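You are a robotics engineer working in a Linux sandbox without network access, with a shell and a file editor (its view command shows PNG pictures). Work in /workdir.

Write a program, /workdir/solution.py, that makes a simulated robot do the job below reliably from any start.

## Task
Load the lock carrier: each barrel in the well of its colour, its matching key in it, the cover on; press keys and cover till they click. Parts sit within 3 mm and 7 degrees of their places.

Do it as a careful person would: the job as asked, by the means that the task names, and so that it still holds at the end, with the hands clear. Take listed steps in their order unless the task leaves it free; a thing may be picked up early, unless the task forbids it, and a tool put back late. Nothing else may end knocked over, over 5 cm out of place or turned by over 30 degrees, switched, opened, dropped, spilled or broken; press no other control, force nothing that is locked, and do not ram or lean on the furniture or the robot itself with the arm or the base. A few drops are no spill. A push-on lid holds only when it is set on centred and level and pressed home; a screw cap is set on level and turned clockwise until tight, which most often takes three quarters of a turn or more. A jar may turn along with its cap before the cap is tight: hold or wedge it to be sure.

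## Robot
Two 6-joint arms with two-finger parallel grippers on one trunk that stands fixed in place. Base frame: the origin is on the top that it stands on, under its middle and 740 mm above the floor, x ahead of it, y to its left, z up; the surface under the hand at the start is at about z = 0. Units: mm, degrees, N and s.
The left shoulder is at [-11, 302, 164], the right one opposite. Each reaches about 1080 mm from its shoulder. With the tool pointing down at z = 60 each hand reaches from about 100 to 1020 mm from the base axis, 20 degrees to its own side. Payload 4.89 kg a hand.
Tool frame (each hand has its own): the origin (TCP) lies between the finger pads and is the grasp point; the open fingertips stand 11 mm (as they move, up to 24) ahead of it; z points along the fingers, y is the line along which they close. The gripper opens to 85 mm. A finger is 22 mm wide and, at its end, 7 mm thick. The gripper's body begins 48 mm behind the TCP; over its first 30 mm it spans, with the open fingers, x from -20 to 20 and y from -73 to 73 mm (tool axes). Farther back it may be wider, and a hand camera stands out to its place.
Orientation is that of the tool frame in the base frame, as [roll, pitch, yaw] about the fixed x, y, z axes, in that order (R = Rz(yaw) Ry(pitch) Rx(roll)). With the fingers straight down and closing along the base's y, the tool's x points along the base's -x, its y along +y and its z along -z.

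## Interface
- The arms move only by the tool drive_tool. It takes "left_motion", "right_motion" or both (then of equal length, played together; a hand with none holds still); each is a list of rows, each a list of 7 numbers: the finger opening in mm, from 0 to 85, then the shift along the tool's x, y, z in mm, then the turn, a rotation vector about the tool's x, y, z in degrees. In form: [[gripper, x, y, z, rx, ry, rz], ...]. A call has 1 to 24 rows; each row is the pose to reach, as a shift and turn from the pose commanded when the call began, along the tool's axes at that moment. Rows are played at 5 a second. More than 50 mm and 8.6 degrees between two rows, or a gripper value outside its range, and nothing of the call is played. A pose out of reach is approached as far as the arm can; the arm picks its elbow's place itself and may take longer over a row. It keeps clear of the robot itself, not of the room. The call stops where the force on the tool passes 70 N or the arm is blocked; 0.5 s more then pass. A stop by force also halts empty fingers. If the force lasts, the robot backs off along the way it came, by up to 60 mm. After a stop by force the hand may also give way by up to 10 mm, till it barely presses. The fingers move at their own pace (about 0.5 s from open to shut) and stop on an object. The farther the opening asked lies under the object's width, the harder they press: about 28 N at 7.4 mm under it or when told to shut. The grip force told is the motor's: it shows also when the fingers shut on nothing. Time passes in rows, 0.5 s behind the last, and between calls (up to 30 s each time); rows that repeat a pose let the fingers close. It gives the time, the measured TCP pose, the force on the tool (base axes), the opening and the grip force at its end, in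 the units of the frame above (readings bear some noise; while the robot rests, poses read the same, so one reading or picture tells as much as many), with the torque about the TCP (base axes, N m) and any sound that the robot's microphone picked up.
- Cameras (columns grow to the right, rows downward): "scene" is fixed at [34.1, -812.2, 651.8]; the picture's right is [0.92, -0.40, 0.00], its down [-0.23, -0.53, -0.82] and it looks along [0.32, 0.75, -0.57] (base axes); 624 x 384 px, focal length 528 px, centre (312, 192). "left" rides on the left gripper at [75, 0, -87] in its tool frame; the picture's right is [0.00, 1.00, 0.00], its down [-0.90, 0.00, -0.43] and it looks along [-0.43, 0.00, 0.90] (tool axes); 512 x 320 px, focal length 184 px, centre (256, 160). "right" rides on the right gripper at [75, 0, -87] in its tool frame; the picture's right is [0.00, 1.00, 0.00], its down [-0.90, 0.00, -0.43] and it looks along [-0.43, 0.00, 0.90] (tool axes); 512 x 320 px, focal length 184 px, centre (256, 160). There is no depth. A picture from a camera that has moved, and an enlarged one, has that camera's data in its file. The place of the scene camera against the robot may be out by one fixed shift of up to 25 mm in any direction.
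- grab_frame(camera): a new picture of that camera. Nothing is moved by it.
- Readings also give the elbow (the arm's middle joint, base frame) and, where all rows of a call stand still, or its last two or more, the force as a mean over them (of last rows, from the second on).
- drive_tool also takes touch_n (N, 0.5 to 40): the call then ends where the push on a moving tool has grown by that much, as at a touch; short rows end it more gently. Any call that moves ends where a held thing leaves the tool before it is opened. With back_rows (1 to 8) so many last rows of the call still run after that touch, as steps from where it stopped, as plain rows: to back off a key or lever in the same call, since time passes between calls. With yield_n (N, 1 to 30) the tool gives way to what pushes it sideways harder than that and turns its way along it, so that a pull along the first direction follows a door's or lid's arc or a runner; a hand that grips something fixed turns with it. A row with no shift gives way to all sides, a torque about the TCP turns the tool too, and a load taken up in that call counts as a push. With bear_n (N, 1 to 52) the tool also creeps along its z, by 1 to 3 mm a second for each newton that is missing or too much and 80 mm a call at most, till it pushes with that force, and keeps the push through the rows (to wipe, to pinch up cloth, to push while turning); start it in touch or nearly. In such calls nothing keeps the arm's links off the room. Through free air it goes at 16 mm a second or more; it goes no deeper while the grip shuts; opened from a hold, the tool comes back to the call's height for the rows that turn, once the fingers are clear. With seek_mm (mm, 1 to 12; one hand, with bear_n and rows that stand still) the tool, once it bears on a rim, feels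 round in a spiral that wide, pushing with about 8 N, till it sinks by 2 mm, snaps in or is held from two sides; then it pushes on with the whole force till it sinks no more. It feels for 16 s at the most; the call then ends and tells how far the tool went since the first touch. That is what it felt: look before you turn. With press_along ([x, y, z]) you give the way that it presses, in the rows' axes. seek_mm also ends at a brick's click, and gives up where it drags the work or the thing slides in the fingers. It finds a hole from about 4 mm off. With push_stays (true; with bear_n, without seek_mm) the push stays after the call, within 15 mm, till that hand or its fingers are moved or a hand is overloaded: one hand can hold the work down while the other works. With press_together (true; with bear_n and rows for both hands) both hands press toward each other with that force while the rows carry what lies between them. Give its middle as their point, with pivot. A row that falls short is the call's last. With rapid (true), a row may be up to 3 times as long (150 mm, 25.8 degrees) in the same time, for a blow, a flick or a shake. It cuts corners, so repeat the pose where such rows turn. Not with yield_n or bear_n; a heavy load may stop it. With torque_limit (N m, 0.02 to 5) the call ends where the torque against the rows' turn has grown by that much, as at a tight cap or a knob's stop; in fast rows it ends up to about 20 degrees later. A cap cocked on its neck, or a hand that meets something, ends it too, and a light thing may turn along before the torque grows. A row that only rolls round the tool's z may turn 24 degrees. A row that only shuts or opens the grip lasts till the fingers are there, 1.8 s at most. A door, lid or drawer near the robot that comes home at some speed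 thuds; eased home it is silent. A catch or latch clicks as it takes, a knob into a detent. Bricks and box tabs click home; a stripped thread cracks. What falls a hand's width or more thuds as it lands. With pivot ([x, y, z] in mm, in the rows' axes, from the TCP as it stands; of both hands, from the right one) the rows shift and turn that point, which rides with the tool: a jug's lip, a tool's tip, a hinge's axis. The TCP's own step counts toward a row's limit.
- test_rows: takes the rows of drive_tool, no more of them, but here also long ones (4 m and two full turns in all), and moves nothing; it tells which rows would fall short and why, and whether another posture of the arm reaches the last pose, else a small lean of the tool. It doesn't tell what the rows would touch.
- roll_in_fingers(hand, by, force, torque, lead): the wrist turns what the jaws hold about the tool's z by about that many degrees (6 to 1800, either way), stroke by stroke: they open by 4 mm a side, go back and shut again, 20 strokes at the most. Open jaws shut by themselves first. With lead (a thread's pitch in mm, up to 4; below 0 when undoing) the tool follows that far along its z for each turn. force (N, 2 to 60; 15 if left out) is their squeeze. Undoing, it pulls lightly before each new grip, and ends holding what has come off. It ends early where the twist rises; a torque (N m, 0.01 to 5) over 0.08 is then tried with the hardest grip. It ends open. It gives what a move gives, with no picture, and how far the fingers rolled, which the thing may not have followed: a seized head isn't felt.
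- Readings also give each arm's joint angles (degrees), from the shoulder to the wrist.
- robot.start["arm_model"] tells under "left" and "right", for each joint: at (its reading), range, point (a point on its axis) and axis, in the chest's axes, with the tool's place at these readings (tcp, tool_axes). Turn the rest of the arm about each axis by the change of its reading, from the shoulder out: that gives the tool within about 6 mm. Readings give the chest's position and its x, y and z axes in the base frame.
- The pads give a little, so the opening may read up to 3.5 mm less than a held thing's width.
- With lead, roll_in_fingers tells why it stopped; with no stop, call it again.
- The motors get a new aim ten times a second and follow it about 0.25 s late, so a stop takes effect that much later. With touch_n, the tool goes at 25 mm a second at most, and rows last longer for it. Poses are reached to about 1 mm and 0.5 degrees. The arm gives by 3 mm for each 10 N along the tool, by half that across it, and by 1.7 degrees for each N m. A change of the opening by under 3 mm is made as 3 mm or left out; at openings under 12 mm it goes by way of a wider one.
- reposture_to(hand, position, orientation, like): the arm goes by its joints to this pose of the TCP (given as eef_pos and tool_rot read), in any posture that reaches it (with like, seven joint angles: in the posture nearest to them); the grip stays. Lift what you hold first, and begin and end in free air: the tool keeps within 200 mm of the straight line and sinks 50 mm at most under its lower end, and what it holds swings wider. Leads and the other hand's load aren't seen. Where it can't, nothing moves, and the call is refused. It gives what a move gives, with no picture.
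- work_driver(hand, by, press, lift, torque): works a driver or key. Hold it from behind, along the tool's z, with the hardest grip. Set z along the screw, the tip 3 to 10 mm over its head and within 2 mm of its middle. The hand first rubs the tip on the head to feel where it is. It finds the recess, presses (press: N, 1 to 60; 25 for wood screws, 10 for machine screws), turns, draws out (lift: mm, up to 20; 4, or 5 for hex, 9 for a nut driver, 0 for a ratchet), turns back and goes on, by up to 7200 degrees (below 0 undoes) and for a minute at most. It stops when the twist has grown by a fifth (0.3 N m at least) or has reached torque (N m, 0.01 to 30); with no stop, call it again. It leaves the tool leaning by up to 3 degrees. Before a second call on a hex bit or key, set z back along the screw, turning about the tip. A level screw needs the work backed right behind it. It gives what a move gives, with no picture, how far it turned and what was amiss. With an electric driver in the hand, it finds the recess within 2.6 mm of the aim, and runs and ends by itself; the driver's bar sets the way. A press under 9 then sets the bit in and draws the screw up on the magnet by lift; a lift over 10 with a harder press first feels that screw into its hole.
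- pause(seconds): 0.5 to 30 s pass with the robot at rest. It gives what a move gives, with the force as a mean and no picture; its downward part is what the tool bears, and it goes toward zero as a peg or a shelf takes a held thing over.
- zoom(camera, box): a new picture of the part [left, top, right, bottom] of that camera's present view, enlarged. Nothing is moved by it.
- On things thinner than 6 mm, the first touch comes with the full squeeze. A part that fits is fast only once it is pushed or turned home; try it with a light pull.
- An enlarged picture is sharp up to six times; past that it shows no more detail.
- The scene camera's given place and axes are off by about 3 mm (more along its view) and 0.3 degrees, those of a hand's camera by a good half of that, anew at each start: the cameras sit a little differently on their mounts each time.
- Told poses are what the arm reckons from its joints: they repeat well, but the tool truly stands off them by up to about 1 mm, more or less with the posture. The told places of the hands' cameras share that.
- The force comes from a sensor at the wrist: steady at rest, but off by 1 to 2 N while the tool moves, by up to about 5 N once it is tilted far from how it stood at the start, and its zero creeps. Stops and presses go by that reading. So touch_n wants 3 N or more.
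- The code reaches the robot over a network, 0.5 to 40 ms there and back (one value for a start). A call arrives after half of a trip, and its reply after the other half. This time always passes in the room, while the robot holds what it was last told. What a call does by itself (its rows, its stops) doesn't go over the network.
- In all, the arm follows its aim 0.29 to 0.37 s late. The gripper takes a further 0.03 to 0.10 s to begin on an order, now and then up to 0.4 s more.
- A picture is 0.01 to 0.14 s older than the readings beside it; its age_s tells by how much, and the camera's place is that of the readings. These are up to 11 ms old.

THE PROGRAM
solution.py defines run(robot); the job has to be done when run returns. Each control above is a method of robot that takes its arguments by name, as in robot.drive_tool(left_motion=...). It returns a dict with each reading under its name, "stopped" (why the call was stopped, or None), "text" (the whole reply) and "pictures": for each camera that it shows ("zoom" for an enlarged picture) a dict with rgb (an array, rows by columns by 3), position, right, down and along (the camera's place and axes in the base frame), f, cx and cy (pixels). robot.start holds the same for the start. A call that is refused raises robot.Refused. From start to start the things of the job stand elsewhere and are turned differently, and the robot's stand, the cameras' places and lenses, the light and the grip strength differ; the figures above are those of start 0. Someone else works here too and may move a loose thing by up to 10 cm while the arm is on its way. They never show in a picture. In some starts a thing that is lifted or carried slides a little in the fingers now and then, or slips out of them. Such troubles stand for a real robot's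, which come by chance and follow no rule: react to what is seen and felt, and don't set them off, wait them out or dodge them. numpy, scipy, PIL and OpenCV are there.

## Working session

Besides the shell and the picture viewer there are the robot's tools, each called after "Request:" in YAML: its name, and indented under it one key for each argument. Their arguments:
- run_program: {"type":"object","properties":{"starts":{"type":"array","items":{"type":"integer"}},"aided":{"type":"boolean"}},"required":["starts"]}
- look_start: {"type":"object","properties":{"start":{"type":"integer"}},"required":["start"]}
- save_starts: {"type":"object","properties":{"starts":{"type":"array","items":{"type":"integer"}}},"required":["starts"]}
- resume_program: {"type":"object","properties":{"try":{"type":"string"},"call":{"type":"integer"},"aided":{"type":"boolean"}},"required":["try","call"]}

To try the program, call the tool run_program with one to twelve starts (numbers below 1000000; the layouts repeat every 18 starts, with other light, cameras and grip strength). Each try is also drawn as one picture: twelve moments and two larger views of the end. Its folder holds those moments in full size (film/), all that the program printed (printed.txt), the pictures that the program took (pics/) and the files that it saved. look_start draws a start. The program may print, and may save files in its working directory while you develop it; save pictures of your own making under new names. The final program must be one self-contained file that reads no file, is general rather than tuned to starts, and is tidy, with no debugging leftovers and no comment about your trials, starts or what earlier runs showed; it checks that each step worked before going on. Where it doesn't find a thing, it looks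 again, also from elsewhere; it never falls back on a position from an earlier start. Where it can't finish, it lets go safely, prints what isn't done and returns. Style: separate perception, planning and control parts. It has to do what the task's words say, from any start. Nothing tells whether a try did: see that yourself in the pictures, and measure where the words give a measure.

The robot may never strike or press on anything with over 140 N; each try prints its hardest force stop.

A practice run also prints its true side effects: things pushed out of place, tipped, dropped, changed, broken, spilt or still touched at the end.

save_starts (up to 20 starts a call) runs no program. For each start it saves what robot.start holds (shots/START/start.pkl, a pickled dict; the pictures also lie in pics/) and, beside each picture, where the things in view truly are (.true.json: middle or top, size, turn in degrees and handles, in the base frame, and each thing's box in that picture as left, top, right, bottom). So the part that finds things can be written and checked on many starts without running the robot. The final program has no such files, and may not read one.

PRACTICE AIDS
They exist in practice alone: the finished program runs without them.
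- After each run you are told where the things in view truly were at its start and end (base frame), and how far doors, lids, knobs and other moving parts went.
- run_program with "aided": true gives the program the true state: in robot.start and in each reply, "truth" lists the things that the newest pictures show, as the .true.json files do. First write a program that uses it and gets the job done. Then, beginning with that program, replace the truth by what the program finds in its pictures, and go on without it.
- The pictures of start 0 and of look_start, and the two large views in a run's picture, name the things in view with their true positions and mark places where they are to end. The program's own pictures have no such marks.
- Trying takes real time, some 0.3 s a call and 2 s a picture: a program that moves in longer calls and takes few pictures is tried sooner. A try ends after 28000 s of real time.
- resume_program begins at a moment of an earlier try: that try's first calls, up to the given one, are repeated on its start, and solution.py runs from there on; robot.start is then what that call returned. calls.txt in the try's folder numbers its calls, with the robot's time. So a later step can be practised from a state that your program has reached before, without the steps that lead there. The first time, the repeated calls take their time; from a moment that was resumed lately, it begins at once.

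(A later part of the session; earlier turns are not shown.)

Request:
run_program:
  starts: [300,301,302,303,304,305,306,307,308,309,310,311]
  aided: false

```text
start 300: the program ran to its end; ended at 729 s after 441 calls; force stops 0; side effects: none; picture: runs/035_start300/film.png
truly, at the start (base frame, mm): lock carrier middle [204.0, -127.0, 17.0], turned -152.0 degrees; red lock barrel middle [252.0, 166.0, 30.0], turned -7.0 degrees; blue lock barrel middle [198.0, 125.0, 30.0], turned 42.0 degrees; green lock barrel middle [422.0, 8.0, 21.0], turned 102.0 degrees; yellow lock barrel middle [412.0, 140.0, 30.0], turned 60.0 degrees; purple lock barrel middle [394.0, 79.0, 30.0], turned 17.0 degrees; white lock barrel middle [342.0, 17.0, 21.0], turned 91.0 degrees; red door key middle [339.0, -289.0, 32.0], turned -95.0 degrees; blue door key middle [283.0, -284.0, 32.0], turned -95.0 degrees; yellow door key middle [335.0, -333.0, 32.0], turned -95.0 degrees; purple door key middle [227.0, -279.0, 32.0], turned -95.0 degrees; white door key middle [279.0, -328.0, 32.0], turned -95.0 degrees; clear carrier cover middle [290.0, 242.0, 37.0], turned 178.0 degrees; lock carrier leaflet middle [579.0, -93.0, 133.0], turned -89.0 degrees; heavy stapler lever middle [811.0, 100.0, 370.0], turned to -0.0 degrees (shut 0.0, open 72.0); staple strip middle [830.0, 100.0, 240.0], turned 90.0 degrees
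truly, at the end (base frame, mm): lock carrier middle [204.0, -127.0, 17.0], turned -152.0 degrees; red lock barrel middle [284.0, -85.0, 37.0], turned -153.0 degrees; blue lock barrel middle [251.0, -102.0, 37.0], turned -153.0 degrees; green lock barrel middle [221.0, -119.0, 37.0], turned -153.0 degrees; yellow lock barrel middle [188.0, -136.0, 37.0], turned -152.0 degrees; purple lock barrel middle [157.0, -152.0, 37.0], turned -152.0 degrees; white lock barrel middle [125.0, -169.0, 37.0], turned -152.0 degrees; red door key middle [288.0, -92.0, 59.0], turned -152.0 degrees; blue door key middle [255.0, -109.0, 59.0], turned -153.0 degrees; green door key middle [224.0, -126.0, 59.0], turned -152.0 degrees; yellow door key middle [192.0, -143.0, 59.0], turned -152.0 degrees; purple door key middle [161.0, -159.0, 59.0], turned -152.0 degrees; white door key middle [128.0, -176.0, 59.0], turned -152.0 degrees; clear carrier cover middle [204.0, -127.0, 63.0], turned 28.0 degrees
truly, parts that move: heavy stapler lever turns from 0 (shut) to 72 (open) degrees: -0 at the start, -0 to -0 on the way, -0 at the end
The carrier is loaded.
calls 441 cpu 233

start 301: the program ran to its end; ended at 856 s after 537 calls; force stops 0; side effects: none; picture: runs/035_start301/film.png
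truly, at the start (base frame, mm): lock carrier middle [319.0, -83.0, 17.0], turned -8.0 degrees; red lock barrel middle [366.0, 75.0, 30.0], turned -16.0 degrees; blue lock barrel middle [304.0, 75.0, 30.0], turned 98.0 degrees; green lock barrel middle [397.0, 25.0, 21.0], turned 170.0 degrees; yellow lock barrel middle [242.0, 69.0, 30.0], turned 16.0 degrees; purple lock barrel middle [439.0, 123.0, 30.0], turned -116.0 degrees; white lock barrel middle [441.0, 67.0, 30.0], turned -14.0 degrees; red door key middle [365.0, -312.0, 32.0], turned -87.0 degrees; blue door key middle [309.0, -316.0, 32.0], turned -87.0 degrees; green door key middle [255.0, -363.0, 32.0], turned -87.0 degrees; yellow door key middle [367.0, -356.0, 32.0], turned -87.0 degrees; purple door key middle [253.0, -319.0, 32.0], turned -87.0 degrees; white door key middle [311.0, -359.0, 32.0], turned -87.0 degrees; clear carrier cover middle [302.0, 219.0, 37.0], turned -11.0 degrees; heavy stapler lever middle [811.0, 100.0, 370.0], turned to -0.0 degrees (shut 0.0, open 72.0); staple strip middle [830.0, 100.0, 240.0], turned 90.0 degrees
truly, at the end (base frame, mm): lock carrier middle [319.0, -83.0, 17.0], turned -8.0 degrees; red lock barrel middle [231.0, -70.0, 37.0], turned -9.0 degrees; blue lock barrel middle [266.0, -76.0, 37.0], turned -9.0 degrees; green lock barrel middle [302.0, -81.0, 37.0], turned -9.0 degrees; yellow lock barrel middle [337.0, -86.0, 37.0], turned -9.0 degrees; purple lock barrel middle [373.0, -91.0, 37.0], turned -9.0 degrees; white lock barrel middle [408.0, -96.0, 37.0], turned -8.0 degrees; red door key middle [232.0, -63.0, 59.0], turned -8.0 degrees; blue door key middle [267.0, -68.0, 59.0], turned -9.0 degrees; green door key middle [303.0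, -73.0, 59.0], turned -9.0 degrees; yellow door key middle [339.0, -78.0, 59.0], turned -9.0 degrees; purple door key middle [374.0, -83.0, 59.0], turned 171.0 degrees; white door key middle [409.0, -88.0, 59.0], turned -8.0 degrees; clear carrier cover middle [319.0, -83.0, 63.0], turned -8.0 degrees
truly, parts that move: heavy stapler lever turns from 0 (shut) to 72 (open) degrees: -0 at the start, -0 to -0 on the way, -0 at the end
purple key: the left arm stopped in row 7 (left hand): the held thing left the tool; the commanded pose is now the measured one
purple key: it is not seen in its place
The carrier is loaded.
calls 537 cpu 261

start 302: the program ran to its end; ended at 1049 s after 549 calls; force stops 0; side effects: none; picture: runs/035_start302/film.png
truly, at the start (base frame, mm): lock carrier middle [277.0, -119.0, 17.0], turned -134.0 degrees; red lock barrel middle [436.0, -13.0, 21.0], turned 55.0 degrees; blue lock barrel middle [166.0, 149.0, 7.0], turned -94.0 degrees; green lock barrel middle [242.0, 65.0, 30.0], turned -135.0 degrees; yellow lock barrel middle [345.0, 28.0, 21.0], turned -85.0 degrees; purple lock barrel middle [165.0, 83.0, 7.0], turned -85.0 degrees; white lock barrel middle [424.0, 105.0, 30.0], turned -95.0 degrees; red door key middle [333.0, -340.0, 32.0], turned -102.0 degrees; blue door key middle [279.0, -328.0, 32.0], turned -102.0 degrees; green door key middle [214.0, -359.0, 32.0], turned -102.0 degrees; yellow door key middle [324.0, -383.0, 32.0], turned -102.0 degrees; purple door key middle [224.0, -316.0, 32.0], turned -102.0 degrees; white door key middle [269.0, -371.0, 32.0], turned -102.0 degrees; clear carrier cover middle [339.0, 228.0, 37.0], turned -163.0 degrees; lock carrier leaflet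 middle [584.0, 14.0, 133.0], turned -90.0 degrees; key board middle [274.0, -350.0, 15.0], turned -102.0 degrees
truly, at the end (base frame, mm): lock carrier middle [273.0, -117.0, 17.0], turned -133.0 degrees; red lock barrel middle [334.0, -51.0, 37.0], turned -133.0 degrees; blue lock barrel middle [310.0, -77.0, 37.0], turned -132.0 degrees; green lock barrel middle [285.0, -104.0, 37.0], turned -134.0 degrees; yellow lock barrel middle [260.0, -130.0, 37.0], turned -134.0 degrees; purple lock barrel middle [236.0, -156.0, 37.0], turned -133.0 degrees; white lock barrel middle [211.0, -183.0, 37.0], turned -134.0 degrees; blue door key middle [316.0, -83.0, 59.0], turned -134.0 degrees; green door key middle [291.0, -109.0, 59.0], turned -133.0 degrees; yellow door key middle [266.0, -136.0, 59.0], turned -133.0 degrees; purple door key middle [242.0, -162.0, 59.0], turned -133.0 degrees; white door key middle [217.0, -188.0, 59.0], turned -133.0 degrees; clear carrier cover middle [273.0, -117.0, 63.0], turned 47.0 degrees
truly, parts that move: heavy stapler lever turns from 0 (shut) to 72 (open) degrees: -0 at the start, -0 to -0 on the way, -0 at the end
blue barrel: the left arm finds no way
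blue barrel: it is not seen in its place
cover: the left arm stopped in row 5 (left hand): the held thing left the tool; the commanded pose is now the measured one
The carrier is loaded.
calls 549 cpu 381

start 303: the program ran to its end; ended at 1020 s after 523 calls; force stops 0; side effects: none; picture: runs/035_start303/film.png
truly, at the start (base frame, mm): lock carrier middle [219.0, -9.0, 17.0], turned -139.0 degrees; blue lock barrel middle [224.0, 238.0, 30.0], turned 2.0 degrees; green lock barrel middle [436.0, 235.0, 30.0], turned 49.0 degrees; yellow lock barrel middle [347.0, 107.0, 7.0], turned 7.0 degrees; purple lock barrel middle [402.0, 81.0, 21.0], turned -98.0 degrees; white lock barrel middle [329.0, 231.0, 30.0], turned -23.0 degrees; red door key middle [322.0, -233.0, 32.0], turned -92.0 degrees; blue door key middle [266.0, -231.0, 32.0], turned -92.0 degrees; green door key middle [208.0, -273.0, 32.0], turned -92.0 degrees; yellow door key middle [320.0, -277.0, 32.0], turned -92.0 degrees; purple door key middle [210.0, -229.0, 32.0], turned -92.0 degrees; white door key middle [264.0, -275.0, 32.0], turned -92.0 degrees; clear carrier cover middle [287.0, 332.0, 37.0], turned 0.0 degrees; heavy stapler lever middle [811.0, 200.0, 370.0], turned to -0.0 degrees (shut 0.0, open 72.0); lock carrier leaflet middle [573.0, -101.0, 133.0], turned -89.0 degrees; staple strip middle [830.0, 200.0, 240.0], turned 90.0 degrees
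truly, at the end (base frame, mm): lock carrier middle [219.0, -9.0, 17.0], turned -139.0 degrees; red lock barrel middle [288.0, 50.0, 37.0], turned -140.0 degrees; blue lock barrel middle [260.0, 27.0, 37.0], turned -140.0 degrees; green lock barrel middle [233.0, 3.0, 37.0], turned -139.0 degrees; yellow lock barrel middle [206.0, -20.0, 37.0], turned -139.0 degrees; purple lock barrel middle [178.0, -44.0, 37.0], turned -139.0 degrees; white lock barrel middle [151.0, -67.0, 37.0], turned -140.0 degrees; red door key middle [293.0, 44.0, 59.0], turned -139.0 degrees; blue door key middle [265.0, 21.0, 59.0], turned -139.0 degrees; green door key middle [238.0, -3.0, 59.0], turned -139.0 degrees; yellow door key middle [211.0, -26.0, 60.0], turned 41.0 degrees; purple door key middle [184.0, -50.0, 59.0], turned -139.0 degrees; white door key middle [156.0, -73.0, 59.0], turned 40.0 degrees; clear carrier cover middle [219.0, -9.0, 63.0], turned 41.0 degrees
truly, parts that move: heavy stapler lever turns from 0 (shut) to 72 (open) degrees: -0 at the start, -0 to -0 on the way, -0 at the end
The carrier is loaded.
calls 523 cpu 365

start 304: the program ran to its end; ended at 865 s after 478 calls; force stops 0; side effects: none; picture: runs/035_start304/film.png
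truly, at the start (base frame, mm): lock carrier middle [246.0, -102.0, 17.0], turned 136.0 degrees; red lock barrel middle [294.0, 110.0, 30.0], turned -100.0 degrees; blue lock barrel middle [386.0, 17.0, 7.0], turned -40.0 degrees; green lock barrel middle [394.0, 82.0, 30.0], turned -63.0 degrees; yellow lock barrel middle [272.0, 153.0, 30.0], turned 87.0 degrees; purple lock barrel middle [174.0, 142.0, 7.0], turned -90.0 degrees; white lock barrel middle [221.0, 75.0, 30.0], turned -147.0 degrees; red door key middle [333.0, -291.0, 32.0], turned -64.0 degrees; blue door key middle [282.0, -315.0, 32.0], turned -64.0 degrees; green door key middle [251.0, -379.0, 32.0], turned -64.0 degrees; yellow door key middle [352.0, -331.0, 32.0], turned -64.0 degrees; purple door key middle [232.0, -340.0, 32.0], turned -64.0 degrees; white door key middle [301.0, -355.0, 32.0], turned -64.0 degrees; clear carrier cover middle [304.0, 216.0, 37.0], turned 6.0 degrees; lock carrier leaflet middle [576.0, -196.0, 133.0], turned -90.0 degrees; barrel board middle [320.0, 140.0, 5.0], turned -90.0 degrees
truly, at the end (base frame, mm): lock carrier middle [246.0, -102.0, 17.0], turned 136.0 degrees; red lock barrel middle [311.0, -164.0, 37.0], turned 138.0 degrees; blue lock barrel middle [285.0, -140.0, 37.0], turned 136.0 degrees; green lock barrel middle [259.0, -115.0, 37.0], turned 137.0 degrees; yellow lock barrel middle [233.0, -89.0, 37.0], turned 135.0 degrees; purple lock barrel middle [207.0, -65.0, 37.0], turned 136.0 degrees; white lock barrel middle [181.0, -40.0, 37.0], turned 137.0 degrees; red door key middle [306.0, -170.0, 59.0], turned -44.0 degrees; blue door key middle [280.0, -146.0, 59.0], turned -44.0 degrees; green door key middle [254.0, -120.0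, 59.0], turned -44.0 degrees; yellow door key middle [228.0, -95.0, 59.0], turned -44.0 degrees; purple door key middle [202.0, -71.0, 59.0], turned -44.0 degrees; white door key middle [175.0, -46.0, 59.0], turned -44.0 degrees; clear carrier cover middle [246.0, -102.0, 63.0], turned -44.0 degrees
truly, parts that move: heavy stapler lever turns from 0 (shut) to 72 (open) degrees: -0 at the start, -0 to -0 on the way, -0 at the end
purple barrel: the left arm finds no way
The carrier is loaded.
calls 478 cpu 299

start 305: the program ran to its end; ended at 856 s after 507 calls; force stops 0; side effects: none; picture: runs/035_start305/film.png
truly, at the start (base frame, mm): lock carrier middle [247.0, -103.0, 17.0], turned 5.0 degrees; red lock barrel middle [244.0, 146.0, 30.0], turned -8.0 degrees; blue lock barrel middle [435.0, 80.0, 30.0], turned -57.0 degrees; green lock barrel middle [327.0, -5.0, 21.0], turned -110.0 degrees; yellow lock barrel middle [159.0, 182.0, 7.0], turned -51.0 degrees; purple lock barrel middle [231.0, 18.0, 7.0], turned 20.0 degrees; white lock barrel middle [362.0, 62.0, 30.0], turned -150.0 degrees; red door key middle [362.0, -324.0, 32.0], turned -103.0 degrees; blue door key middle [307.0, -312.0, 32.0], turned -103.0 degrees; green door key middle [243.0, -343.0, 32.0], turned -103.0 degrees; yellow door key middle [352.0, -367.0, 32.0], turned -103.0 degrees; purple door key middle [253.0, -300.0, 32.0], turned -103.0 degrees; white door key middle [298.0, -355.0, 32.0], turned -103.0 degrees; clear carrier cover middle [407.0, 212.0, 37.0], turned 175.0 degrees; lock carrier leaflet middle [561.0, -214.0, 133.0], turned -100.0 degrees; barrel board middle [320.0, 140.0, 5.0], turned -90.0 degrees
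truly, at the end (base frame, mm): lock carrier middle [247.0, -103.0, 17.0], turned 5.0 degrees; red lock barrel middle [157.0, -110.0, 37.0], turned 3.0 degrees; blue lock barrel middle [192.0, -107.0, 37.0], turned 5.0 degrees; green lock barrel middle [228.0, -104.0, 37.0], turned 6.0 degrees; yellow lock barrel middle [264.0, -101.0, 37.0], turned 5.0 degrees; purple lock barrel middle [300.0, -97.0, 37.0], turned 5.0 degrees; white lock barrel middle [336.0, -94.0, 37.0], turned 6.0 degrees; red door key middle [156.0, -102.0, 59.0], turned -175.0 degrees; blue door key middle [192.0, -99.0, 59.0], turned -175.0 degrees; green door key middle [228.0, -96.0, 59.0], turned -175.0 degrees; yellow door key middle [263.0, -93.0, 59.0], turned -175.0 degrees; purple door key middle [299.0, -90.0, 59.0], turned -175.0 degrees; white door key middle [335.0, -86.0, 59.0], turned -175.0 degrees; clear carrier cover middle [247.0, -103.0, 63.0], turned 6.0 degrees
truly, parts that move: heavy stapler lever turns from 0 (shut) to 72 (open) degrees: -0 at the start, -0 to -0 on the way, -0 at the end
yellow barrel: the left arm stopped in row 5 (left hand): the held thing left the tool; the commanded pose is now the measured one
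The carrier is loaded.
calls 507 cpu 292

start 306: the program ran to its end; ended at 689 s after 422 calls; force stops 0; side effects: none; picture: runs/035_start306/film.png
truly, at the start (base frame, mm): lock carrier middle [277.0, -73.0, 17.0], turned 134.0 degrees; red lock barrel middle [220.0, 118.0, 30.0], turned 54.0 degrees; blue lock barrel middle [216.0, 170.0, 30.0], turned 55.0 degrees; green lock barrel middle [350.0, 87.0, 30.0], turned -159.0 degrees; yellow lock barrel middle [255.0, 223.0, 30.0], turned -153.0 degrees; purple lock barrel middle [272.0, 154.0, 30.0], turned -153.0 degrees; white lock barrel middle [435.0, 149.0, 30.0], turned 45.0 degrees; red door key middle [308.0, -250.0, 32.0], turned -77.0 degrees; blue door key middle [253.0, -263.0, 32.0], turned -77.0 degrees; green door key middle [209.0, -318.0, 32.0], turned -77.0 degrees; yellow door key middle [318.0, -293.0, 32.0], turned -77.0 degrees; purple door key middle [199.0, -275.0, 32.0], turned -77.0 degrees; white door key middle [263.0, -306.0, 32.0], turned -77.0 degrees; clear carrier cover middle [422.0, 253.0, 37.0], turned 15.0 degrees; heavy stapler lever middle [811.0, 150.0, 370.0], turned to -0.0 degrees (shut 0.0, open 72.0); lock carrier leaflet middle [606.0, -113.0, 133.0], turned -89.0 degrees
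truly, at the end (base frame, mm): lock carrier middle [277.0, -73.0, 17.0], turned 134.0 degrees; red lock barrel middle [340.0, -137.0, 37.0], turned 135.0 degrees; blue lock barrel middle [315.0, -112.0, 37.0], turned 134.0 degrees; green lock barrel middle [290.0, -86.0, 37.0], turned 135.0 degrees; yellow lock barrel middle [264.0, -60.0, 37.0], turned 134.0 degrees; purple lock barrel middle [239.0, -35.0, 37.0], turned 135.0 degrees; white lock barrel middle [214.0, -9.0, 37.0], turned 135.0 degrees; red door key middle [334.0, -143.0, 59.0], turned -46.0 degrees; blue door key middle [309.0, -117.0, 59.0], turned -45.0 degrees; green door key middle [284.0, -92.0, 59.0], turned -46.0 degrees; yellow door key middle [259.0, -66.0, 59.0], turned -46.0 degrees; purple door key middle [233.0, -40.0, 59.0], turned -46.0 degrees; white door key middle [208.0, -14.0, 59.0], turned -46.0 degrees; clear carrier cover middle [277.0, -73.0, 63.0], turned -46.0 degrees
truly, parts that move: heavy stapler lever turns from 0 (shut) to 72 (open) degrees: -0 at the start, -0 to -0 on the way, -0 at the end
The carrier is loaded.
calls 422 cpu 236

start 307: the program ran to its end; ended at 796 s after 443 calls; force stops 0; side effects: none; picture: runs/035_start307/film.png
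truly, at the start (base frame, mm): lock carrier middle [171.0, -115.0, 17.0], turned 1.0 degrees; red lock barrel middle [290.0, 44.0, 21.0], turned 33.0 degrees; blue lock barrel middle [138.0, 185.0, 30.0], turned -91.0 degrees; green lock barrel middle [193.0, 192.0, 30.0], turned -64.0 degrees; yellow lock barrel middle [347.0, 51.0, 21.0], turned -63.0 degrees; purple lock barrel middle [308.0, 159.0, 30.0], turned -81.0 degrees; white lock barrel middle [362.0, 147.0, 30.0], turned 15.0 degrees; red door key middle [275.0, -229.0, 32.0], turned -71.0 degrees; yellow door key middle [289.0, -270.0, 32.0], turned -71.0 degrees; clear carrier cover middle [318.0, 297.0, 37.0], turned 27.0 degrees; heavy stapler lever middle [761.0, 150.0, 370.0], turned to -0.0 degrees (shut 0.0, open 72.0); staple strip middle [780.0, 150.0, 240.0], turned 90.0 degrees; staple strip middle [790.0, 49.0, 148.0], turned 90.0 degrees; staple strip middle [790.0, 29.0, 148.0], turned 90.0 degrees; lock carrier leaflet middle [541.0, -177.0, 133.0], turned -83.0 degrees; binding comb middle [759.0, -150.0, 150.0], turned 90.0 degrees
truly, at the end (base frame, mm): lock carrier middle [171.0, -115.0, 17.0], turned 1.0 degrees; red lock barrel middle [81.0, -117.0, 37.0], turned 2.0 degrees; blue lock barrel middle [117.0, -117.0, 37.0], turned 2.0 degrees; green lock barrel middle [153.0, -116.0, 37.0], turned 1.0 degrees; yellow lock barrel middle [188.0, -116.0, 37.0], turned 1.0 degrees; purple lock barrel middle [225.0, -115.0, 37.0], turned 1.0 degrees; white lock barrel middle [261.0, -114.0, 37.0], turned 1.0 degrees; green door key middle [153.0, -108.0, 59.0], turned 1.0 degrees; yellow door key middle [188.0, -108.0, 59.0], turned 1.0 degrees; purple door key middle [225.0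, -107.0, 59.0], turned 1.0 degrees; white door key middle [261.0, -106.0, 59.0], turned 1.0 degrees; clear carrier cover middle [171.0, -115.0, 63.0], turned 1.0 degrees
truly, parts that move: heavy stapler lever turns from 0 (shut) to 72 (open) degrees: -0 at the start, -0 to -0 on the way, -0 at the end; seal press lever turns from 0 (shut) to 72 (open) degrees: -0 at the start, -0 to -0 on the way, -0 at the end
The carrier is loaded.
calls 443 cpu 320

start 308: the program ran to its end; ended at 833 s after 457 calls; force stops 0; side effects: none; picture: runs/035_start308/film.png
truly, at the start (base frame, mm): lock carrier middle [243.0, -145.0, 17.0], turned 169.0 degrees; red lock barrel middle [348.0, 160.0, 30.0], turned 39.0 degrees; blue lock barrel middle [227.0, 159.0, 30.0], turned 109.0 degrees; green lock barrel middle [371.0, -8.0, 21.0], turned 177.0 degrees; yellow lock barrel middle [467.0, 163.0, 16.0], turned -83.0 degrees; purple lock barrel middle [221.0, 79.0, 30.0], turned 34.0 degrees; white lock barrel middle [435.0, 23.0, 21.0], turned -22.0 degrees; red door key middle [326.0, -339.0, 32.0], turned -89.0 degrees; blue door key middle [270.0, -340.0, 32.0], turned -89.0 degrees; green door key middle [215.0, -385.0, 32.0], turned -89.0 degrees; yellow door key middle [327.0, -383.0, 32.0], turned -89.0 degrees; purple door key middle [214.0, -341.0, 32.0], turned -89.0 degrees; white door key middle [271.0, -384.0, 32.0], turned -89.0 degrees; clear carrier cover middle [310.0, 227.0, 56.0], turned 5.0 degrees; lock carrier leaflet middle [587.0, -93.0, 133.0], turned -95.0 degrees; barrel board middle [316.0, 169.0, 5.0], turned -85.0 degrees
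truly, at the end (base frame, mm): lock carrier middle [243.0, -145.0, 17.0], turned 169.0 degrees; red lock barrel middle [331.0, -162.0, 37.0], turned 172.0 degrees; blue lock barrel middle [296.0, -155.0, 37.0], turned 169.0 degrees; green lock barrel middle [261.0, -148.0, 37.0], turned 169.0 degrees; yellow lock barrel middle [225.0, -142.0, 37.0], turned 170.0 degrees; purple lock barrel middle [190.0, -135.0, 37.0], turned 171.0 degrees; white lock barrel middle [155.0, -128.0, 37.0], turned 169.0 degrees; red door key middle [330.0, -170.0, 59.0], turned -11.0 degrees; blue door key middle [295.0, -163.0, 59.0], turned -11.0 degrees; green door key middle [260.0, -156.0, 59.0], turned -11.0 degrees; yellow door key middle [224.0, -150.0, 59.0], turned -11.0 degrees; purple door key middle [189.0, -143.0, 59.0], turned -11.0 degrees; white door key middle [154.0, -136.0, 59.0], turned -10.0 degrees; clear carrier cover middle [243.0, -145.0, 63.0], turned -11.0 degrees
The carrier is loaded.
calls 457 cpu 303

start 309: the program ran to its end; ended at 680 s after 422 calls; force stops 0; side effects: none; picture: runs/035_start309/film.png
truly, at the start (base frame, mm): lock carrier middle [233.0, -111.0, 17.0], turned -81.0 degrees; red lock barrel middle [406.0, -3.0, 21.0], turned 11.0 degrees; blue lock barrel middle [377.0, 134.0, 30.0], turned 109.0 degrees; green lock barrel middle [412.0, 66.0, 30.0], turned -56.0 degrees; yellow lock barrel middle [254.0, 136.0, 30.0], turned 16.0 degrees; purple lock barrel middle [309.0, 115.0, 30.0], turned 142.0 degrees; white lock barrel middle [333.0, 3.0, 21.0], turned -48.0 degrees; red door key middle [339.0, -305.0, 32.0], turned -79.0 degrees; blue door key middle [284.0, -316.0, 32.0], turned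 -79.0 degrees; yellow door key middle [347.0, -349.0, 32.0], turned -79.0 degrees; white door key middle [292.0, -359.0, 32.0], turned -79.0 degrees; clear carrier cover middle [193.0, 215.0, 37.0], turned -14.0 degrees; lock carrier leaflet middle [591.0, -87.0, 133.0], turned -87.0 degrees; barrel board middle [296.0, 139.0, 5.0], turned -90.0 degrees; binding comb middle [809.0, -200.0, 150.0], turned 90.0 degrees; comb binder lever middle [820.0, -630.0, 382.0], turned to -0.0 degrees (shut 0.0, open 72.0)
truly, at the end (base frame, mm): lock carrier middle [233.0, -111.0, 17.0], turned -81.0 degrees; red lock barrel middle [218.0, -23.0, 37.0], turned -81.0 degrees; blue lock barrel middle [224.0, -57.0, 37.0], turned -80.0 degrees; green lock barrel middle [230.0, -94.0, 37.0], turned -80.0 degrees; yellow lock barrel middle [235.0, -129.0, 37.0], turned -81.0 degrees; purple lock barrel middle [242.0, -165.0, 37.0], turned -81.0 degrees; white lock barrel middle [248.0, -200.0, 37.0], turned -81.0 degrees; red door key middle [226.0, -22.0, 59.0], turned -81.0 degrees; blue door key middle [232.0, -56.0, 59.0], turned -81.0 degrees; green door key middle [238.0, -92.0, 59.0], turned -80.0 degrees; yellow door key middle [243.0, -128.0, 59.0], turned -81.0 degrees; purple door key middle [249.0, -163.0, 59.0], turned -81.0 degrees; white door key middle [255.0, -199.0, 59.0], turned -81.0 degrees; clear carrier cover middle [233.0, -111.0, 63.0], turned 99.0 degrees
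truly, parts that move: comb binder lever turns from 0 (shut) to 72 (open) degrees: -0 at the start, -0 to -0 on the way, -0 at the end
The carrier is loaded.
calls 422 cpu 219

start 310: the program ran to its end; ended at 766 s after 454 calls; force stops 0; side effects: none; picture: runs/035_start310/film.png
truly, at the start (base frame, mm): lock carrier middle [335.0, -123.0, 17.0], turned 40.0 degrees; red lock barrel middle [340.0, 27.0, 21.0], turned -140.0 degrees; blue lock barrel middle [205.0, 167.0, 30.0], turned 146.0 degrees; green lock barrel middle [189.0, 55.0, 30.0], turned -142.0 degrees; yellow lock barrel middle [439.0, 51.0, 7.0], turned -11.0 degrees; purple lock barrel middle [236.0, 37.0, 30.0], turned 174.0 degrees; white lock barrel middle [390.0, 136.0, 30.0], turned -78.0 degrees; red door key middle [383.0, -321.0, 32.0], turned -89.0 degrees; blue door key middle [327.0, -322.0, 32.0], turned -89.0 degrees; green door key middle [271.0, -367.0, 32.0], turned -89.0 degrees; yellow door key middle [383.0, -365.0, 32.0], turned -89.0 degrees; purple door key middle [271.0, -323.0, 32.0], turned -89.0 degrees; white door key middle [327.0, -366.0, 32.0], turned -89.0 degrees; clear carrier cover middle [364.0, 227.0, 37.0], turned -3.0 degrees; lock carrier leaflet middle [600.0, -137.0, 133.0], turned -94.0 degrees; key board middle [327.0, -344.0, 15.0], turned -89.0 degrees
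truly, at the end (base frame, mm): lock carrier middle [335.0, -123.0, 17.0], turned 40.0 degrees; red lock barrel middle [267.0, -181.0, 37.0], turned 41.0 degrees; blue lock barrel middle [294.0, -158.0, 37.0], turned 40.0 degrees; green lock barrel middle [322.0, -134.0, 37.0], turned 41.0 degrees; yellow lock barrel middle [349.0, -111.0, 37.0], turned 39.0 degrees; purple lock barrel middle [377.0, -88.0, 37.0], turned 41.0 degrees; white lock barrel middle [404.0, -65.0, 37.0], turned 41.0 degrees; red door key middle [262.0, -175.0, 59.0], turned -140.0 degrees; blue door key middle [289.0, -152.0, 59.0], turned -140.0 degrees; green door key middle [316.0, -128.0, 59.0], turned -140.0 degrees; yellow door key middle [344.0, -105.0, 59.0], turned -140.0 degrees; purple door key middle [371.0, -82.0, 59.0], turned -140.0 degrees; white door key middle [399.0, -59.0, 59.0], turned -139.0 degrees; clear carrier cover middle [335.0, -123.0, 63.0], turned -140.0 degrees
The carrier is loaded.
calls 454 cpu 235

start 311: the program ran to its end; ended at 1390 s after 633 calls; force stops 0; side effects: none; picture: runs/035_start311/film.png
truly, at the start (base frame, mm): lock carrier middle [276.0, 36.0, 17.0], turned -164.0 degrees; red lock barrel middle [322.0, 222.0, 30.0], turned 136.0 degrees; blue lock barrel middle [265.0, 114.0, 7.0], turned 11.0 degrees; green lock barrel middle [162.0, 229.0, 30.0], turned 99.0 degrees; yellow lock barrel middle [229.0, 225.0, 30.0], turned 58.0 degrees; purple lock barrel middle [122.0, 158.0, 7.0], turned -101.0 degrees; white lock barrel middle [380.0, 211.0, 30.0], turned 158.0 degrees; red door key middle [308.0, -235.0, 32.0], turned -88.0 degrees; blue door key middle [252.0, -237.0, 32.0], turned -88.0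 degrees; green door key middle [198.0, -283.0, 32.0], turned -88.0 degrees; yellow door key middle [310.0, -279.0, 32.0], turned -88.0 degrees; purple door key middle [196.0, -239.0, 32.0], turned -88.0 degrees; white door key middle [254.0, -281.0, 32.0], turned -88.0 degrees; clear carrier cover middle [382.0, 311.0, 37.0], turned 169.0 degrees; heavy stapler lever middle [761.0, 200.0, 370.0], turned to -0.0 degrees (shut 0.0, open 72.0); staple strip middle [780.0, 200.0, 240.0], turned 90.0 degrees
truly, at the end (base frame, mm): lock carrier middle [276.0, 36.0, 17.0], turned -164.0 degrees; red lock barrel middle [363.0, 60.0, 37.0], turned -165.0 degrees; blue lock barrel middle [327.0, 51.0, 37.0], turned -164.0 degrees; green lock barrel middle [293.0, 41.0, 37.0], turned -164.0 degrees; yellow lock barrel middle [259.0, 31.0, 37.0], turned -164.0 degrees; purple lock barrel middle [225.0, 21.0, 37.0], turned -164.0 degrees; white lock barrel middle [189.0, 11.0, 37.0], turned -165.0 degrees; red door key middle [365.0, 52.0, 59.0], turned 15.0 degrees; blue door key middle [330.0, 43.0, 59.0], turned 16.0 degrees; green door key middle [295.0, 33.0, 59.0], turned 16.0 degrees; yellow door key middle [261.0, 24.0, 59.0], turned 16.0 degrees; purple door key middle [227.0, 14.0, 59.0], turned 15.0 degrees; white door key middle [191.0, 3.0, 59.0], turned -164.0 degrees; clear carrier cover middle [276.0, 36.0, 63.0], turned 16.0 degrees
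truly, parts that move: heavy stapler lever turns from 0 (shut) to 72 (open) degrees: -0 at the start, -0 to -0 on the way, -0 at the end
green barrel: the left arm stopped in row 5 (left hand): the held thing left the tool; the commanded pose is now the measured one
purple barrel: the left arm stopped in row 5 (left hand): the held thing left the tool; the commanded pose is now the measured one
white barrel: the left arm stopped in row 5 (left hand): the held thing left the tool; the commanded pose is now the measured one
white barrel: the left arm stopped in row 5 (left hand): the held thing left the tool; the commanded pose is now the measured one
white barrel: the left arm stopped in row 6 (left hand): the held thing left the tool; the commanded pose is now the measured one
The carrier is loaded.
calls 633 cpu 697
```

```bash
cd /workdir; for d in runs/035_*; do echo $d snaps $(grep -c "heard snap" $d/log.txt) other: $(grep heard $d/log.txt | grep -v snap | cut -d']' -f2 | tr -s ' ' | sort | uniq -c | tr '\n' ';') seeks $(grep -c seek_mm $d/log.txt) gone $(grep -c GONE $d/log.txt) exc $(grep -c EXCEPTION $d/log.txt) leant $(grep -c LEANT $d/log.txt); done; ls runs/035_start301; grep -n -B22 -A75 "left the tool" runs/035_start301/log.txt | cut -c1-170 | head -130
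```

```text
runs/035_start300 snaps 7 other: seeks 1 gone 1 exc 0 leant 0
runs/035_start301 snaps 7 other: 1 heard thud; seeks 2 gone 0 exc 0 leant 0
runs/035_start302 snaps 7 other: seeks 6 gone 0 exc 0 leant 0
runs/035_start303 snaps 7 other: seeks 3 gone 0 exc 0 leant 0
runs/035_start304 snaps 7 other: seeks 4 gone 0 exc 0 leant 0
runs/035_start305 snaps 7 other: seeks 1 gone 1 exc 0 leant 0
runs/035_start306 snaps 7 other: seeks 3 gone 0 exc 0 leant 0
runs/035_start307 snaps 7 other: seeks 0 gone 0 exc 0 leant 0
runs/035_start308 snaps 7 other: seeks 1 gone 0 exc 0 leant 0
runs/035_start309 snaps 7 other: seeks 0 gone 0 exc 0 leant 0
runs/035_start310 snaps 7 other: seeks 0 gone 0 exc 0 leant 0
runs/035_start311 snaps 7 other: 1 heard thud; seeks 2 gone 1 exc 0 leant 0
calls.txt
film
film.png
log.txt
pics
printed.txt
rec.pkl
scene.pkl
solution.py
151-[287 t466]   place green key 0.79 [302.6, -72.8, 59.8] yaw -9 lean 0 seat [0.1, 0.4, 0.8, -0.0, 0.0, -0.2]
152-[287 t466] plan yellow key left cost 3.9 w 22 home True tilt-in-thing 0 goal [338.0, -78.0, 57.0] tool lean 0 cpu 0.9
153-[291 t471]   place yellow key 0.74 [367.2, -355.6, 32.0] yaw -86 lean 0 seat -
154-[291 t471] plan yellow key left cost 2.0 w 22 home True tilt-in-thing 0 goal [338.0, -78.0, 57.0] tool lean 0 cpu 1.0
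155-[295 t478]   feel False off [0.2, -0.1, -0.3] rot [0.2, -0.1, -0.1] f [-0.8, 0.0, 0.1] w 35.6 clicks 3
156-[296 t479]   grip 0 w 22.1 moved [0.0, -0.0, -0.2] f [-1.2, 0.4, 0.2]
157-[301 t486]   held yellow key 0.85  [0.1, 0.2, 0.1, -0.1, 0.0, 0.2]
158-[302 t486]   onward left cost 2.0 w 22 home True tilt-in-thing 0 goal [338.0, -78.0, 57.0] tool lean 0
159-[304 t490]   feel False off [-0.2, 0.0, 0.5] rot [0.2, -0.1, -0.1] f [-0.4, -0.1, -0.1] w 22.1 clicks 3
160-[305 t490]   held yellow key 0.80  [0.1, 0.2, 0.0, -0.2, 0.1, -0.1]
161-[306 t490]   onward left cost 2.0 w 22 home True tilt-in-thing 0 goal [338.0, -78.0, 57.0] tool lean 0
162-[308 t493]   feel True off [-0.5, -0.1, 13.7] rot [0.1, 0.0, 0.1] f [-1.3, 0.2, -0.8] w 22.1 clicks 3
163-[309 t495]   heard snap
164-[309 t495]   press 14 {} moved [0.5, 0.2, -5.8] f [-3.7, 3.2, 14.8] clicks 4
165-[310 t497]   press 2 {} moved [-0.1, 0.0, 0.0] f [-1.3, 0.3, 2.8] clicks 4
166-[311 t498]   grip 29 w 28.8 moved [-0.3, -0.4, -1.2] f [-0.6, 0.1, 0.2]
167-[314 t502]   place yellow key 0.94 [338.3, -78.3, 60.0] yaw -9 lean 0 seat [0.4, 0.1, 1.0, 0.1, 0.1, -0.2]
168-[314 t502] plan purple key left cost 3.6 w 22 home True tilt-in-thing 0 goal [374.0, -84.0, 57.0] tool lean 0 cpu 0.9
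169-[318 t506]   place purple key 0.80 [252.9, -318.3, 32.0] yaw 94 lean 0 seat -
170-[318 t506] plan purple key left cost 1.8 w 22 home True tilt-in-thing 0 goal [374.0, -84.0, 57.0] tool lean 0 cpu 1.0
171-[322 t512]   feel False off [0.8, -0.4, -0.3] rot [0.1, 0.1, 0.0] f [-0.5, 0.2, 0.4] w 35.6 clicks 4
172-[323 t514]   grip 0 w 22.1 moved [0.4, 0.1, -0.1] f [-0.6, 0.6, 0.4]
173:[327 t519]   STOPPED stopped in row 7 (left hand): the held thing left the tool; the commanded pose is now the measured one
174-[327 t519]   heard thud
175:[327 t519] TROUBLE the left arm stopped in row 7 (left hand): the held thing left the tool; the commanded pose is now the measured one
176-[332 t522]   place purple key 0.83 [281.1, -217.8, 3.5] yaw 177 lean 90 seat -
177-[333 t522] visited (np.float64(339.5), np.float64(-191.9), 0) board [327.0, 137.0, 4.5] yaw 92 lean 0 leaflet [496.0, -200.0] missing []
178-[333 t522] plan purple key left cost 2.1 w 22 home False tilt-in-thing 90 goal [272.0, -211.0, 3.0] tool lean 0 cpu 8.2
179-[337 t535]   place purple key 0.87 [280.9, -218.2, 3.5] yaw -80 lean 90 seat -
180-[337 t535] plan purple key left cost 0.2 w 22 home False tilt-in-thing 90 goal [272.0, -211.0, 3.0] tool lean 0 cpu 8.2
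181-[341 t549]   feel False off [0.4, 0.1, 0.1] rot [-0.3, 0.1, -0.3] f [-0.6, 0.2, 0.0] w 36.4 clicks 4
182-[342 t550]   grip 0 w 22.1 moved [0.3, 0.2, 0.1] f [-0.5, -0.3, 0.5]
183-[347 t556]   held purple key 0.80  [-0.4, 0.1, -0.5, -0.0, -0.2, -0.8]
184-[347 t556]   onward left cost 0.1 w 22 home False tilt-in-thing 90 goal [272.0, -211.0, 3.0] tool lean 0
185-[349 t562]   feel False off [0.0, -0.5, -0.3] rot [0.2, -0.0, 0.1] f [-0.8, -0.3, 0.1] w 22.1 clicks 4
186-[350 t562]   held purple key 0.78  [-0.4, 0.1, -0.5, -0.0, -0.2, -0.9]
187-[350 t562]   onward left cost 0.0 w 22 home False tilt-in-thing 90 goal [272.0, -211.0, 3.0] tool lean 0
188-[352 t566]   feel True off [0.1, -0.1, 8.5] rot [0.1, -0.1, 0.0] f [-0.8, 0.0, 0.8] w 22.1 clicks 4
189-[353 t567]   grip 29 w 28.8 moved [0.0, 0.0, 0.0] f [-0.6, 0.0, 0.0]
190-[355 t570] plan purple key right cost 22.7 w 22 home True tilt-in-thing 45 goal [374.0, -84.0, 57.0] tool lean 45 cpu 0.5
191-[368 t589]   calibrate 3 [-2.07, 1.08, 0.98, -0.07, -0.0, 0.01] 0.15
192-[368 t589]   carrier [319.0, -82.6, 17.0] yaw -8 lean 0 [-0.1, 0.9, 0.3]
193-[373 t596]   place purple key 0.73 [269.0, -207.9, 3.5] yaw -76 lean 90 seat -
194-[374 t596]   place purple key 0.75 [269.2, -208.0, 3.4] yaw -65 lean 90 seat -
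195-[374 t596] plan purple key right cost 18.6 w 22 home True tilt-in-thing 45 goal [374.0, -82.0, 57.0] tool lean 45 cpu 0.5
196-[378 t602]   feel False off [-0.2, 0.1, 0.1] rot [-0.0, -0.1, -0.2] f [0.7, 6.0, -0.6] w 35.6 clicks 0
197-[379 t604]   grip 0 w 22.1 moved [0.0, 0.1, 0.2] f [0.4, 5.7, -0.4]
198-[385 t615]   held purple key 0.52 SLID [-2.0, -0.0, 2.6, 0.1, 14.9, -0.8]
199-[386 t615]   carrier [318.7, -83.3, 17.0] yaw -8 lean 0 [-0.2, -0.8, 0.0]
200-[386 t615]   onward right cost 2.6 w 22 home True tilt-in-thing 30 goal [373.0, -83.0, 57.0] tool lean 30
201-[390 t624]   held purple key 0.72 SLID [-5.8, 0.1, 10.5, -0.1, 16.4, 0.3]
202-[391 t624]   carrier [319.2, -82.5, 17.0] yaw -8 lean 0 [0.4, 0.9, 0.0]
203-[391 t624]   onward right cost 1.0 w 22 home True tilt-in-thing 29 goal [374.0, -82.0, 57.0] tool lean 29
204-[393 t627]   feel False off [0.0, 0.3, 0.2] rot [-0.0, 0.1, -0.2] f [-2.6, -3.8, 2.1] w 22.1 clicks 0
205-[394 t627]   held purple key 0.80  [-0.0, 0.3, -0.0, -0.1, 0.1, -0.2]
206-[395 t627]   onward right cost 0.9 w 22 home True tilt-in-thing 29 goal [374.0, -82.0, 57.0] tool lean 29
207-[397 t630]   feel True off [0.4, 0.1, 19.9] rot [0.2, -0.2, -0.1] f [-2.2, -3.4, 3.2] w 22.1 clicks 0
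208-[398 t638]   STOPPED stopped in row 6 (right hand): it sank and bears again, or is held from two sides; the commanded pose is now the measured one
209-[398 t638]   press 8 {'seek_mm': 3} moved [4.6, -0.3, -19.3] f [-2.1, -3.3, 3.0] clicks 0
210-[399 t640]   press 14 {} moved [1.6, 0.0, -0.1] f [-2.6, -5.0, 13.5] clicks 0
211-[400 t642]   press 24 {} moved [1.2, 0.2, -0.2] f [-1.8, -5.5, 21.9] clicks 0
212-[401 t643]   press 34 {} moved [1.6, 0.3, -0.5] f [-2.2, -3.4, 31.9] clicks 0
213-[402 t645]   press 2 {} moved [-3.0, -0.6, 0.4] f [-2.2, -3.8, 2.6] clicks 0
214-[403 t646]   grip 29 w 28.8 moved [0.1, 0.0, 0.9] f [-2.3, -3.5, 2.4]
215-[406 t650]   place purple key 0.17 [373.3, -81.9, 59.4] yaw -9 lean 0 seat [-0.6, 0.3, 0.4, -0.1, 0.1, -0.4]
216-[406 t650] TROUBLE it is not seen in its place
217-[410 t654]   place purple key 0.05 [373.8, -82.6, 59.0] yaw -8 lean 0 seat [0.6, 0.0, -0.0, -0.0, 0.2, 0.6]
218-[415 t661]   place purple key 0.32 [374.1, -82.7, 58.6] yaw -10 lean 0 seat [0.2, 0.0, -0.4, -0.0, -0.3, -1.5]
219-[420 t666]   place purple key 0.68 [395.7, -83.1, 57.9] yaw -23 lean 34 seat -
220-[421 t666] visited (np.float64(433.8098655437291), np.float64(-90.4685378076136), 0) board [326.1, 137.1, 4.5] yaw 92 lean 0 leaflet [496.0, -200.0] missing []
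221-[421 t666] plan purple key right cost 6.9 w 22 home True tilt-in-thing 30 goal [374.0, -83.0, 57.0] tool lean 30 cpu 0.8
222-[426 t680]   place purple key 0.77 [397.6, -82.6, 57.9] yaw -23 lean 34 seat -
223-[426 t680] plan purple key right cost 4.4 w 22 home True tilt-in-thing 30 goal [374.0, -83.0, 57.0] tool lean 30 cpu 0.8
224-[430 t687]   feel False off [0.1, -0.3, 0.5] rot [0.1, -0.0, -0.1] f [-0.5, 0.4, 0.8] w 36.4 clicks 0
225-[431 t688]   grip 0 w 22.1 moved [-0.0, -0.2, 0.3] f [-0.6, 0.1, 0.5]
226-[436 t693]   held purple key 0.65 SLID [-6.2, 0.3, 11.2, -0.0, 1.3, -0.8]
227-[437 t693]   onward right cost 1.0 w 22 home True tilt-in-thing 29 goal [373.0, -83.0, 57.0] tool lean 29
228-[439 t697]   feel False off [-0.7, 0.4, 0.1] rot [0.1, 0.2, 0.1] f [0.8, 4.1, -0.7] w 22.1 clicks 0
229-[440 t697]   held purple key 0.77 SLID [-2.4, 0.2, 3.4, -0.1, -0.4, 0.3]
230-[441 t697]   onward right cost 1.0 w 22 home True tilt-in-thing 29 goal [373.0, -83.0, 57.0] tool lean 29
231-[443 t699]   feel False off [0.3, 0.1, -0.2] rot [-0.3, -0.1, -0.2] f [0.8, 3.3, -1.4] w 22.1 clicks 0
232-[444 t699]   held purple key 0.81  [0.0, 0.2, -0.0, -0.1, 0.0, -0.2]
233-[445 t699]   onward right cost 1.0 w 22 home True tilt-in-thing 29 goal [373.0, -83.0, 57.0] tool lean 29
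234-[447 t703]   feel True off [-0.0, -0.0, 1.1] rot [0.1, 0.1, 0.3] f [1.1, 3.6, 0.3] w 22.1 clicks 0
235-[448 t705]   heard snap
236-[448 t705]   press 14 {} moved [0.0, 0.3, -5.7] f [-1.3, 1.1, 14.6] clicks 1
237-[449 t707]   press 2 {} moved [0.2, -0.2, 0.1] f [0.9, 2.4, 2.5] clicks 1
238-[450 t708]   grip 29 w 28.8 moved [0.1, -0.1, -1.2] f [1.0, 3.9, -0.6]
239-[453 t712]   place purple key 0.79 [373.5, -82.6, 63.6] yaw -9 lean 0 seat [-0.0, 0.4, 4.6, -0.0, 0.3, -0.5]
240-[453 t712] plan white key right cost 3.8 w 22 home True tilt-in-thing 0 goal [409.0, -88.0, 57.0] tool lean 0 cpu 0.8
241-[457 t716]   place white key 0.62 [311.5, -358.8, 32.0] yaw -86 lean 0 seat -
242-[457 t716] plan white key right cost 2.0 w 22 home True tilt-in-thing 0 goal [409.0, -88.0, 57.0] tool lean 0 cpu 0.9
243-[461 t726]   feel False off [0.6, 0.1, 0.1] rot [-0.2, -0.0, -0.2] f [-0.8, -0.2, 0.4] w 36.1 clicks 1
244-[462 t727]   grip 0 w 22.1 moved [0.3, 0.1, 0.1] f [-0.3, 0.2, 1.1]
245-[467 t734]   held white key 0.53  [0.3, 0.3, 0.2, -0.2, 0.3, 0.0]
246-[468 t734]   onward right cost 1.6 w 22 home True tilt-in-thing 0 goal [409.0, -88.0, 57.0] tool lean 0
247-[470 t738]   feel False off [-0.0, -0.1, 0.8] rot [-0.2, 0.1, 0.0] f [-0.3, -0.1, 0.0] w 22.1 clicks 1
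248-[471 t738]   held white key 0.55  [0.3, 0.4, 0.2, -0.2, 0.2, 0.1]
249-[472 t738]   onward right cost 1.5 w 22 home True tilt-in-thing 0 goal [409.0, -88.0, 57.0] tool lean 0
250-[474 t742]   feel True off [0.3, -0.6, 12.2] rot [0.2, -0.1, 0.1] f [-1.0, -1.1, -1.1] w 22.1 clicks 1
```

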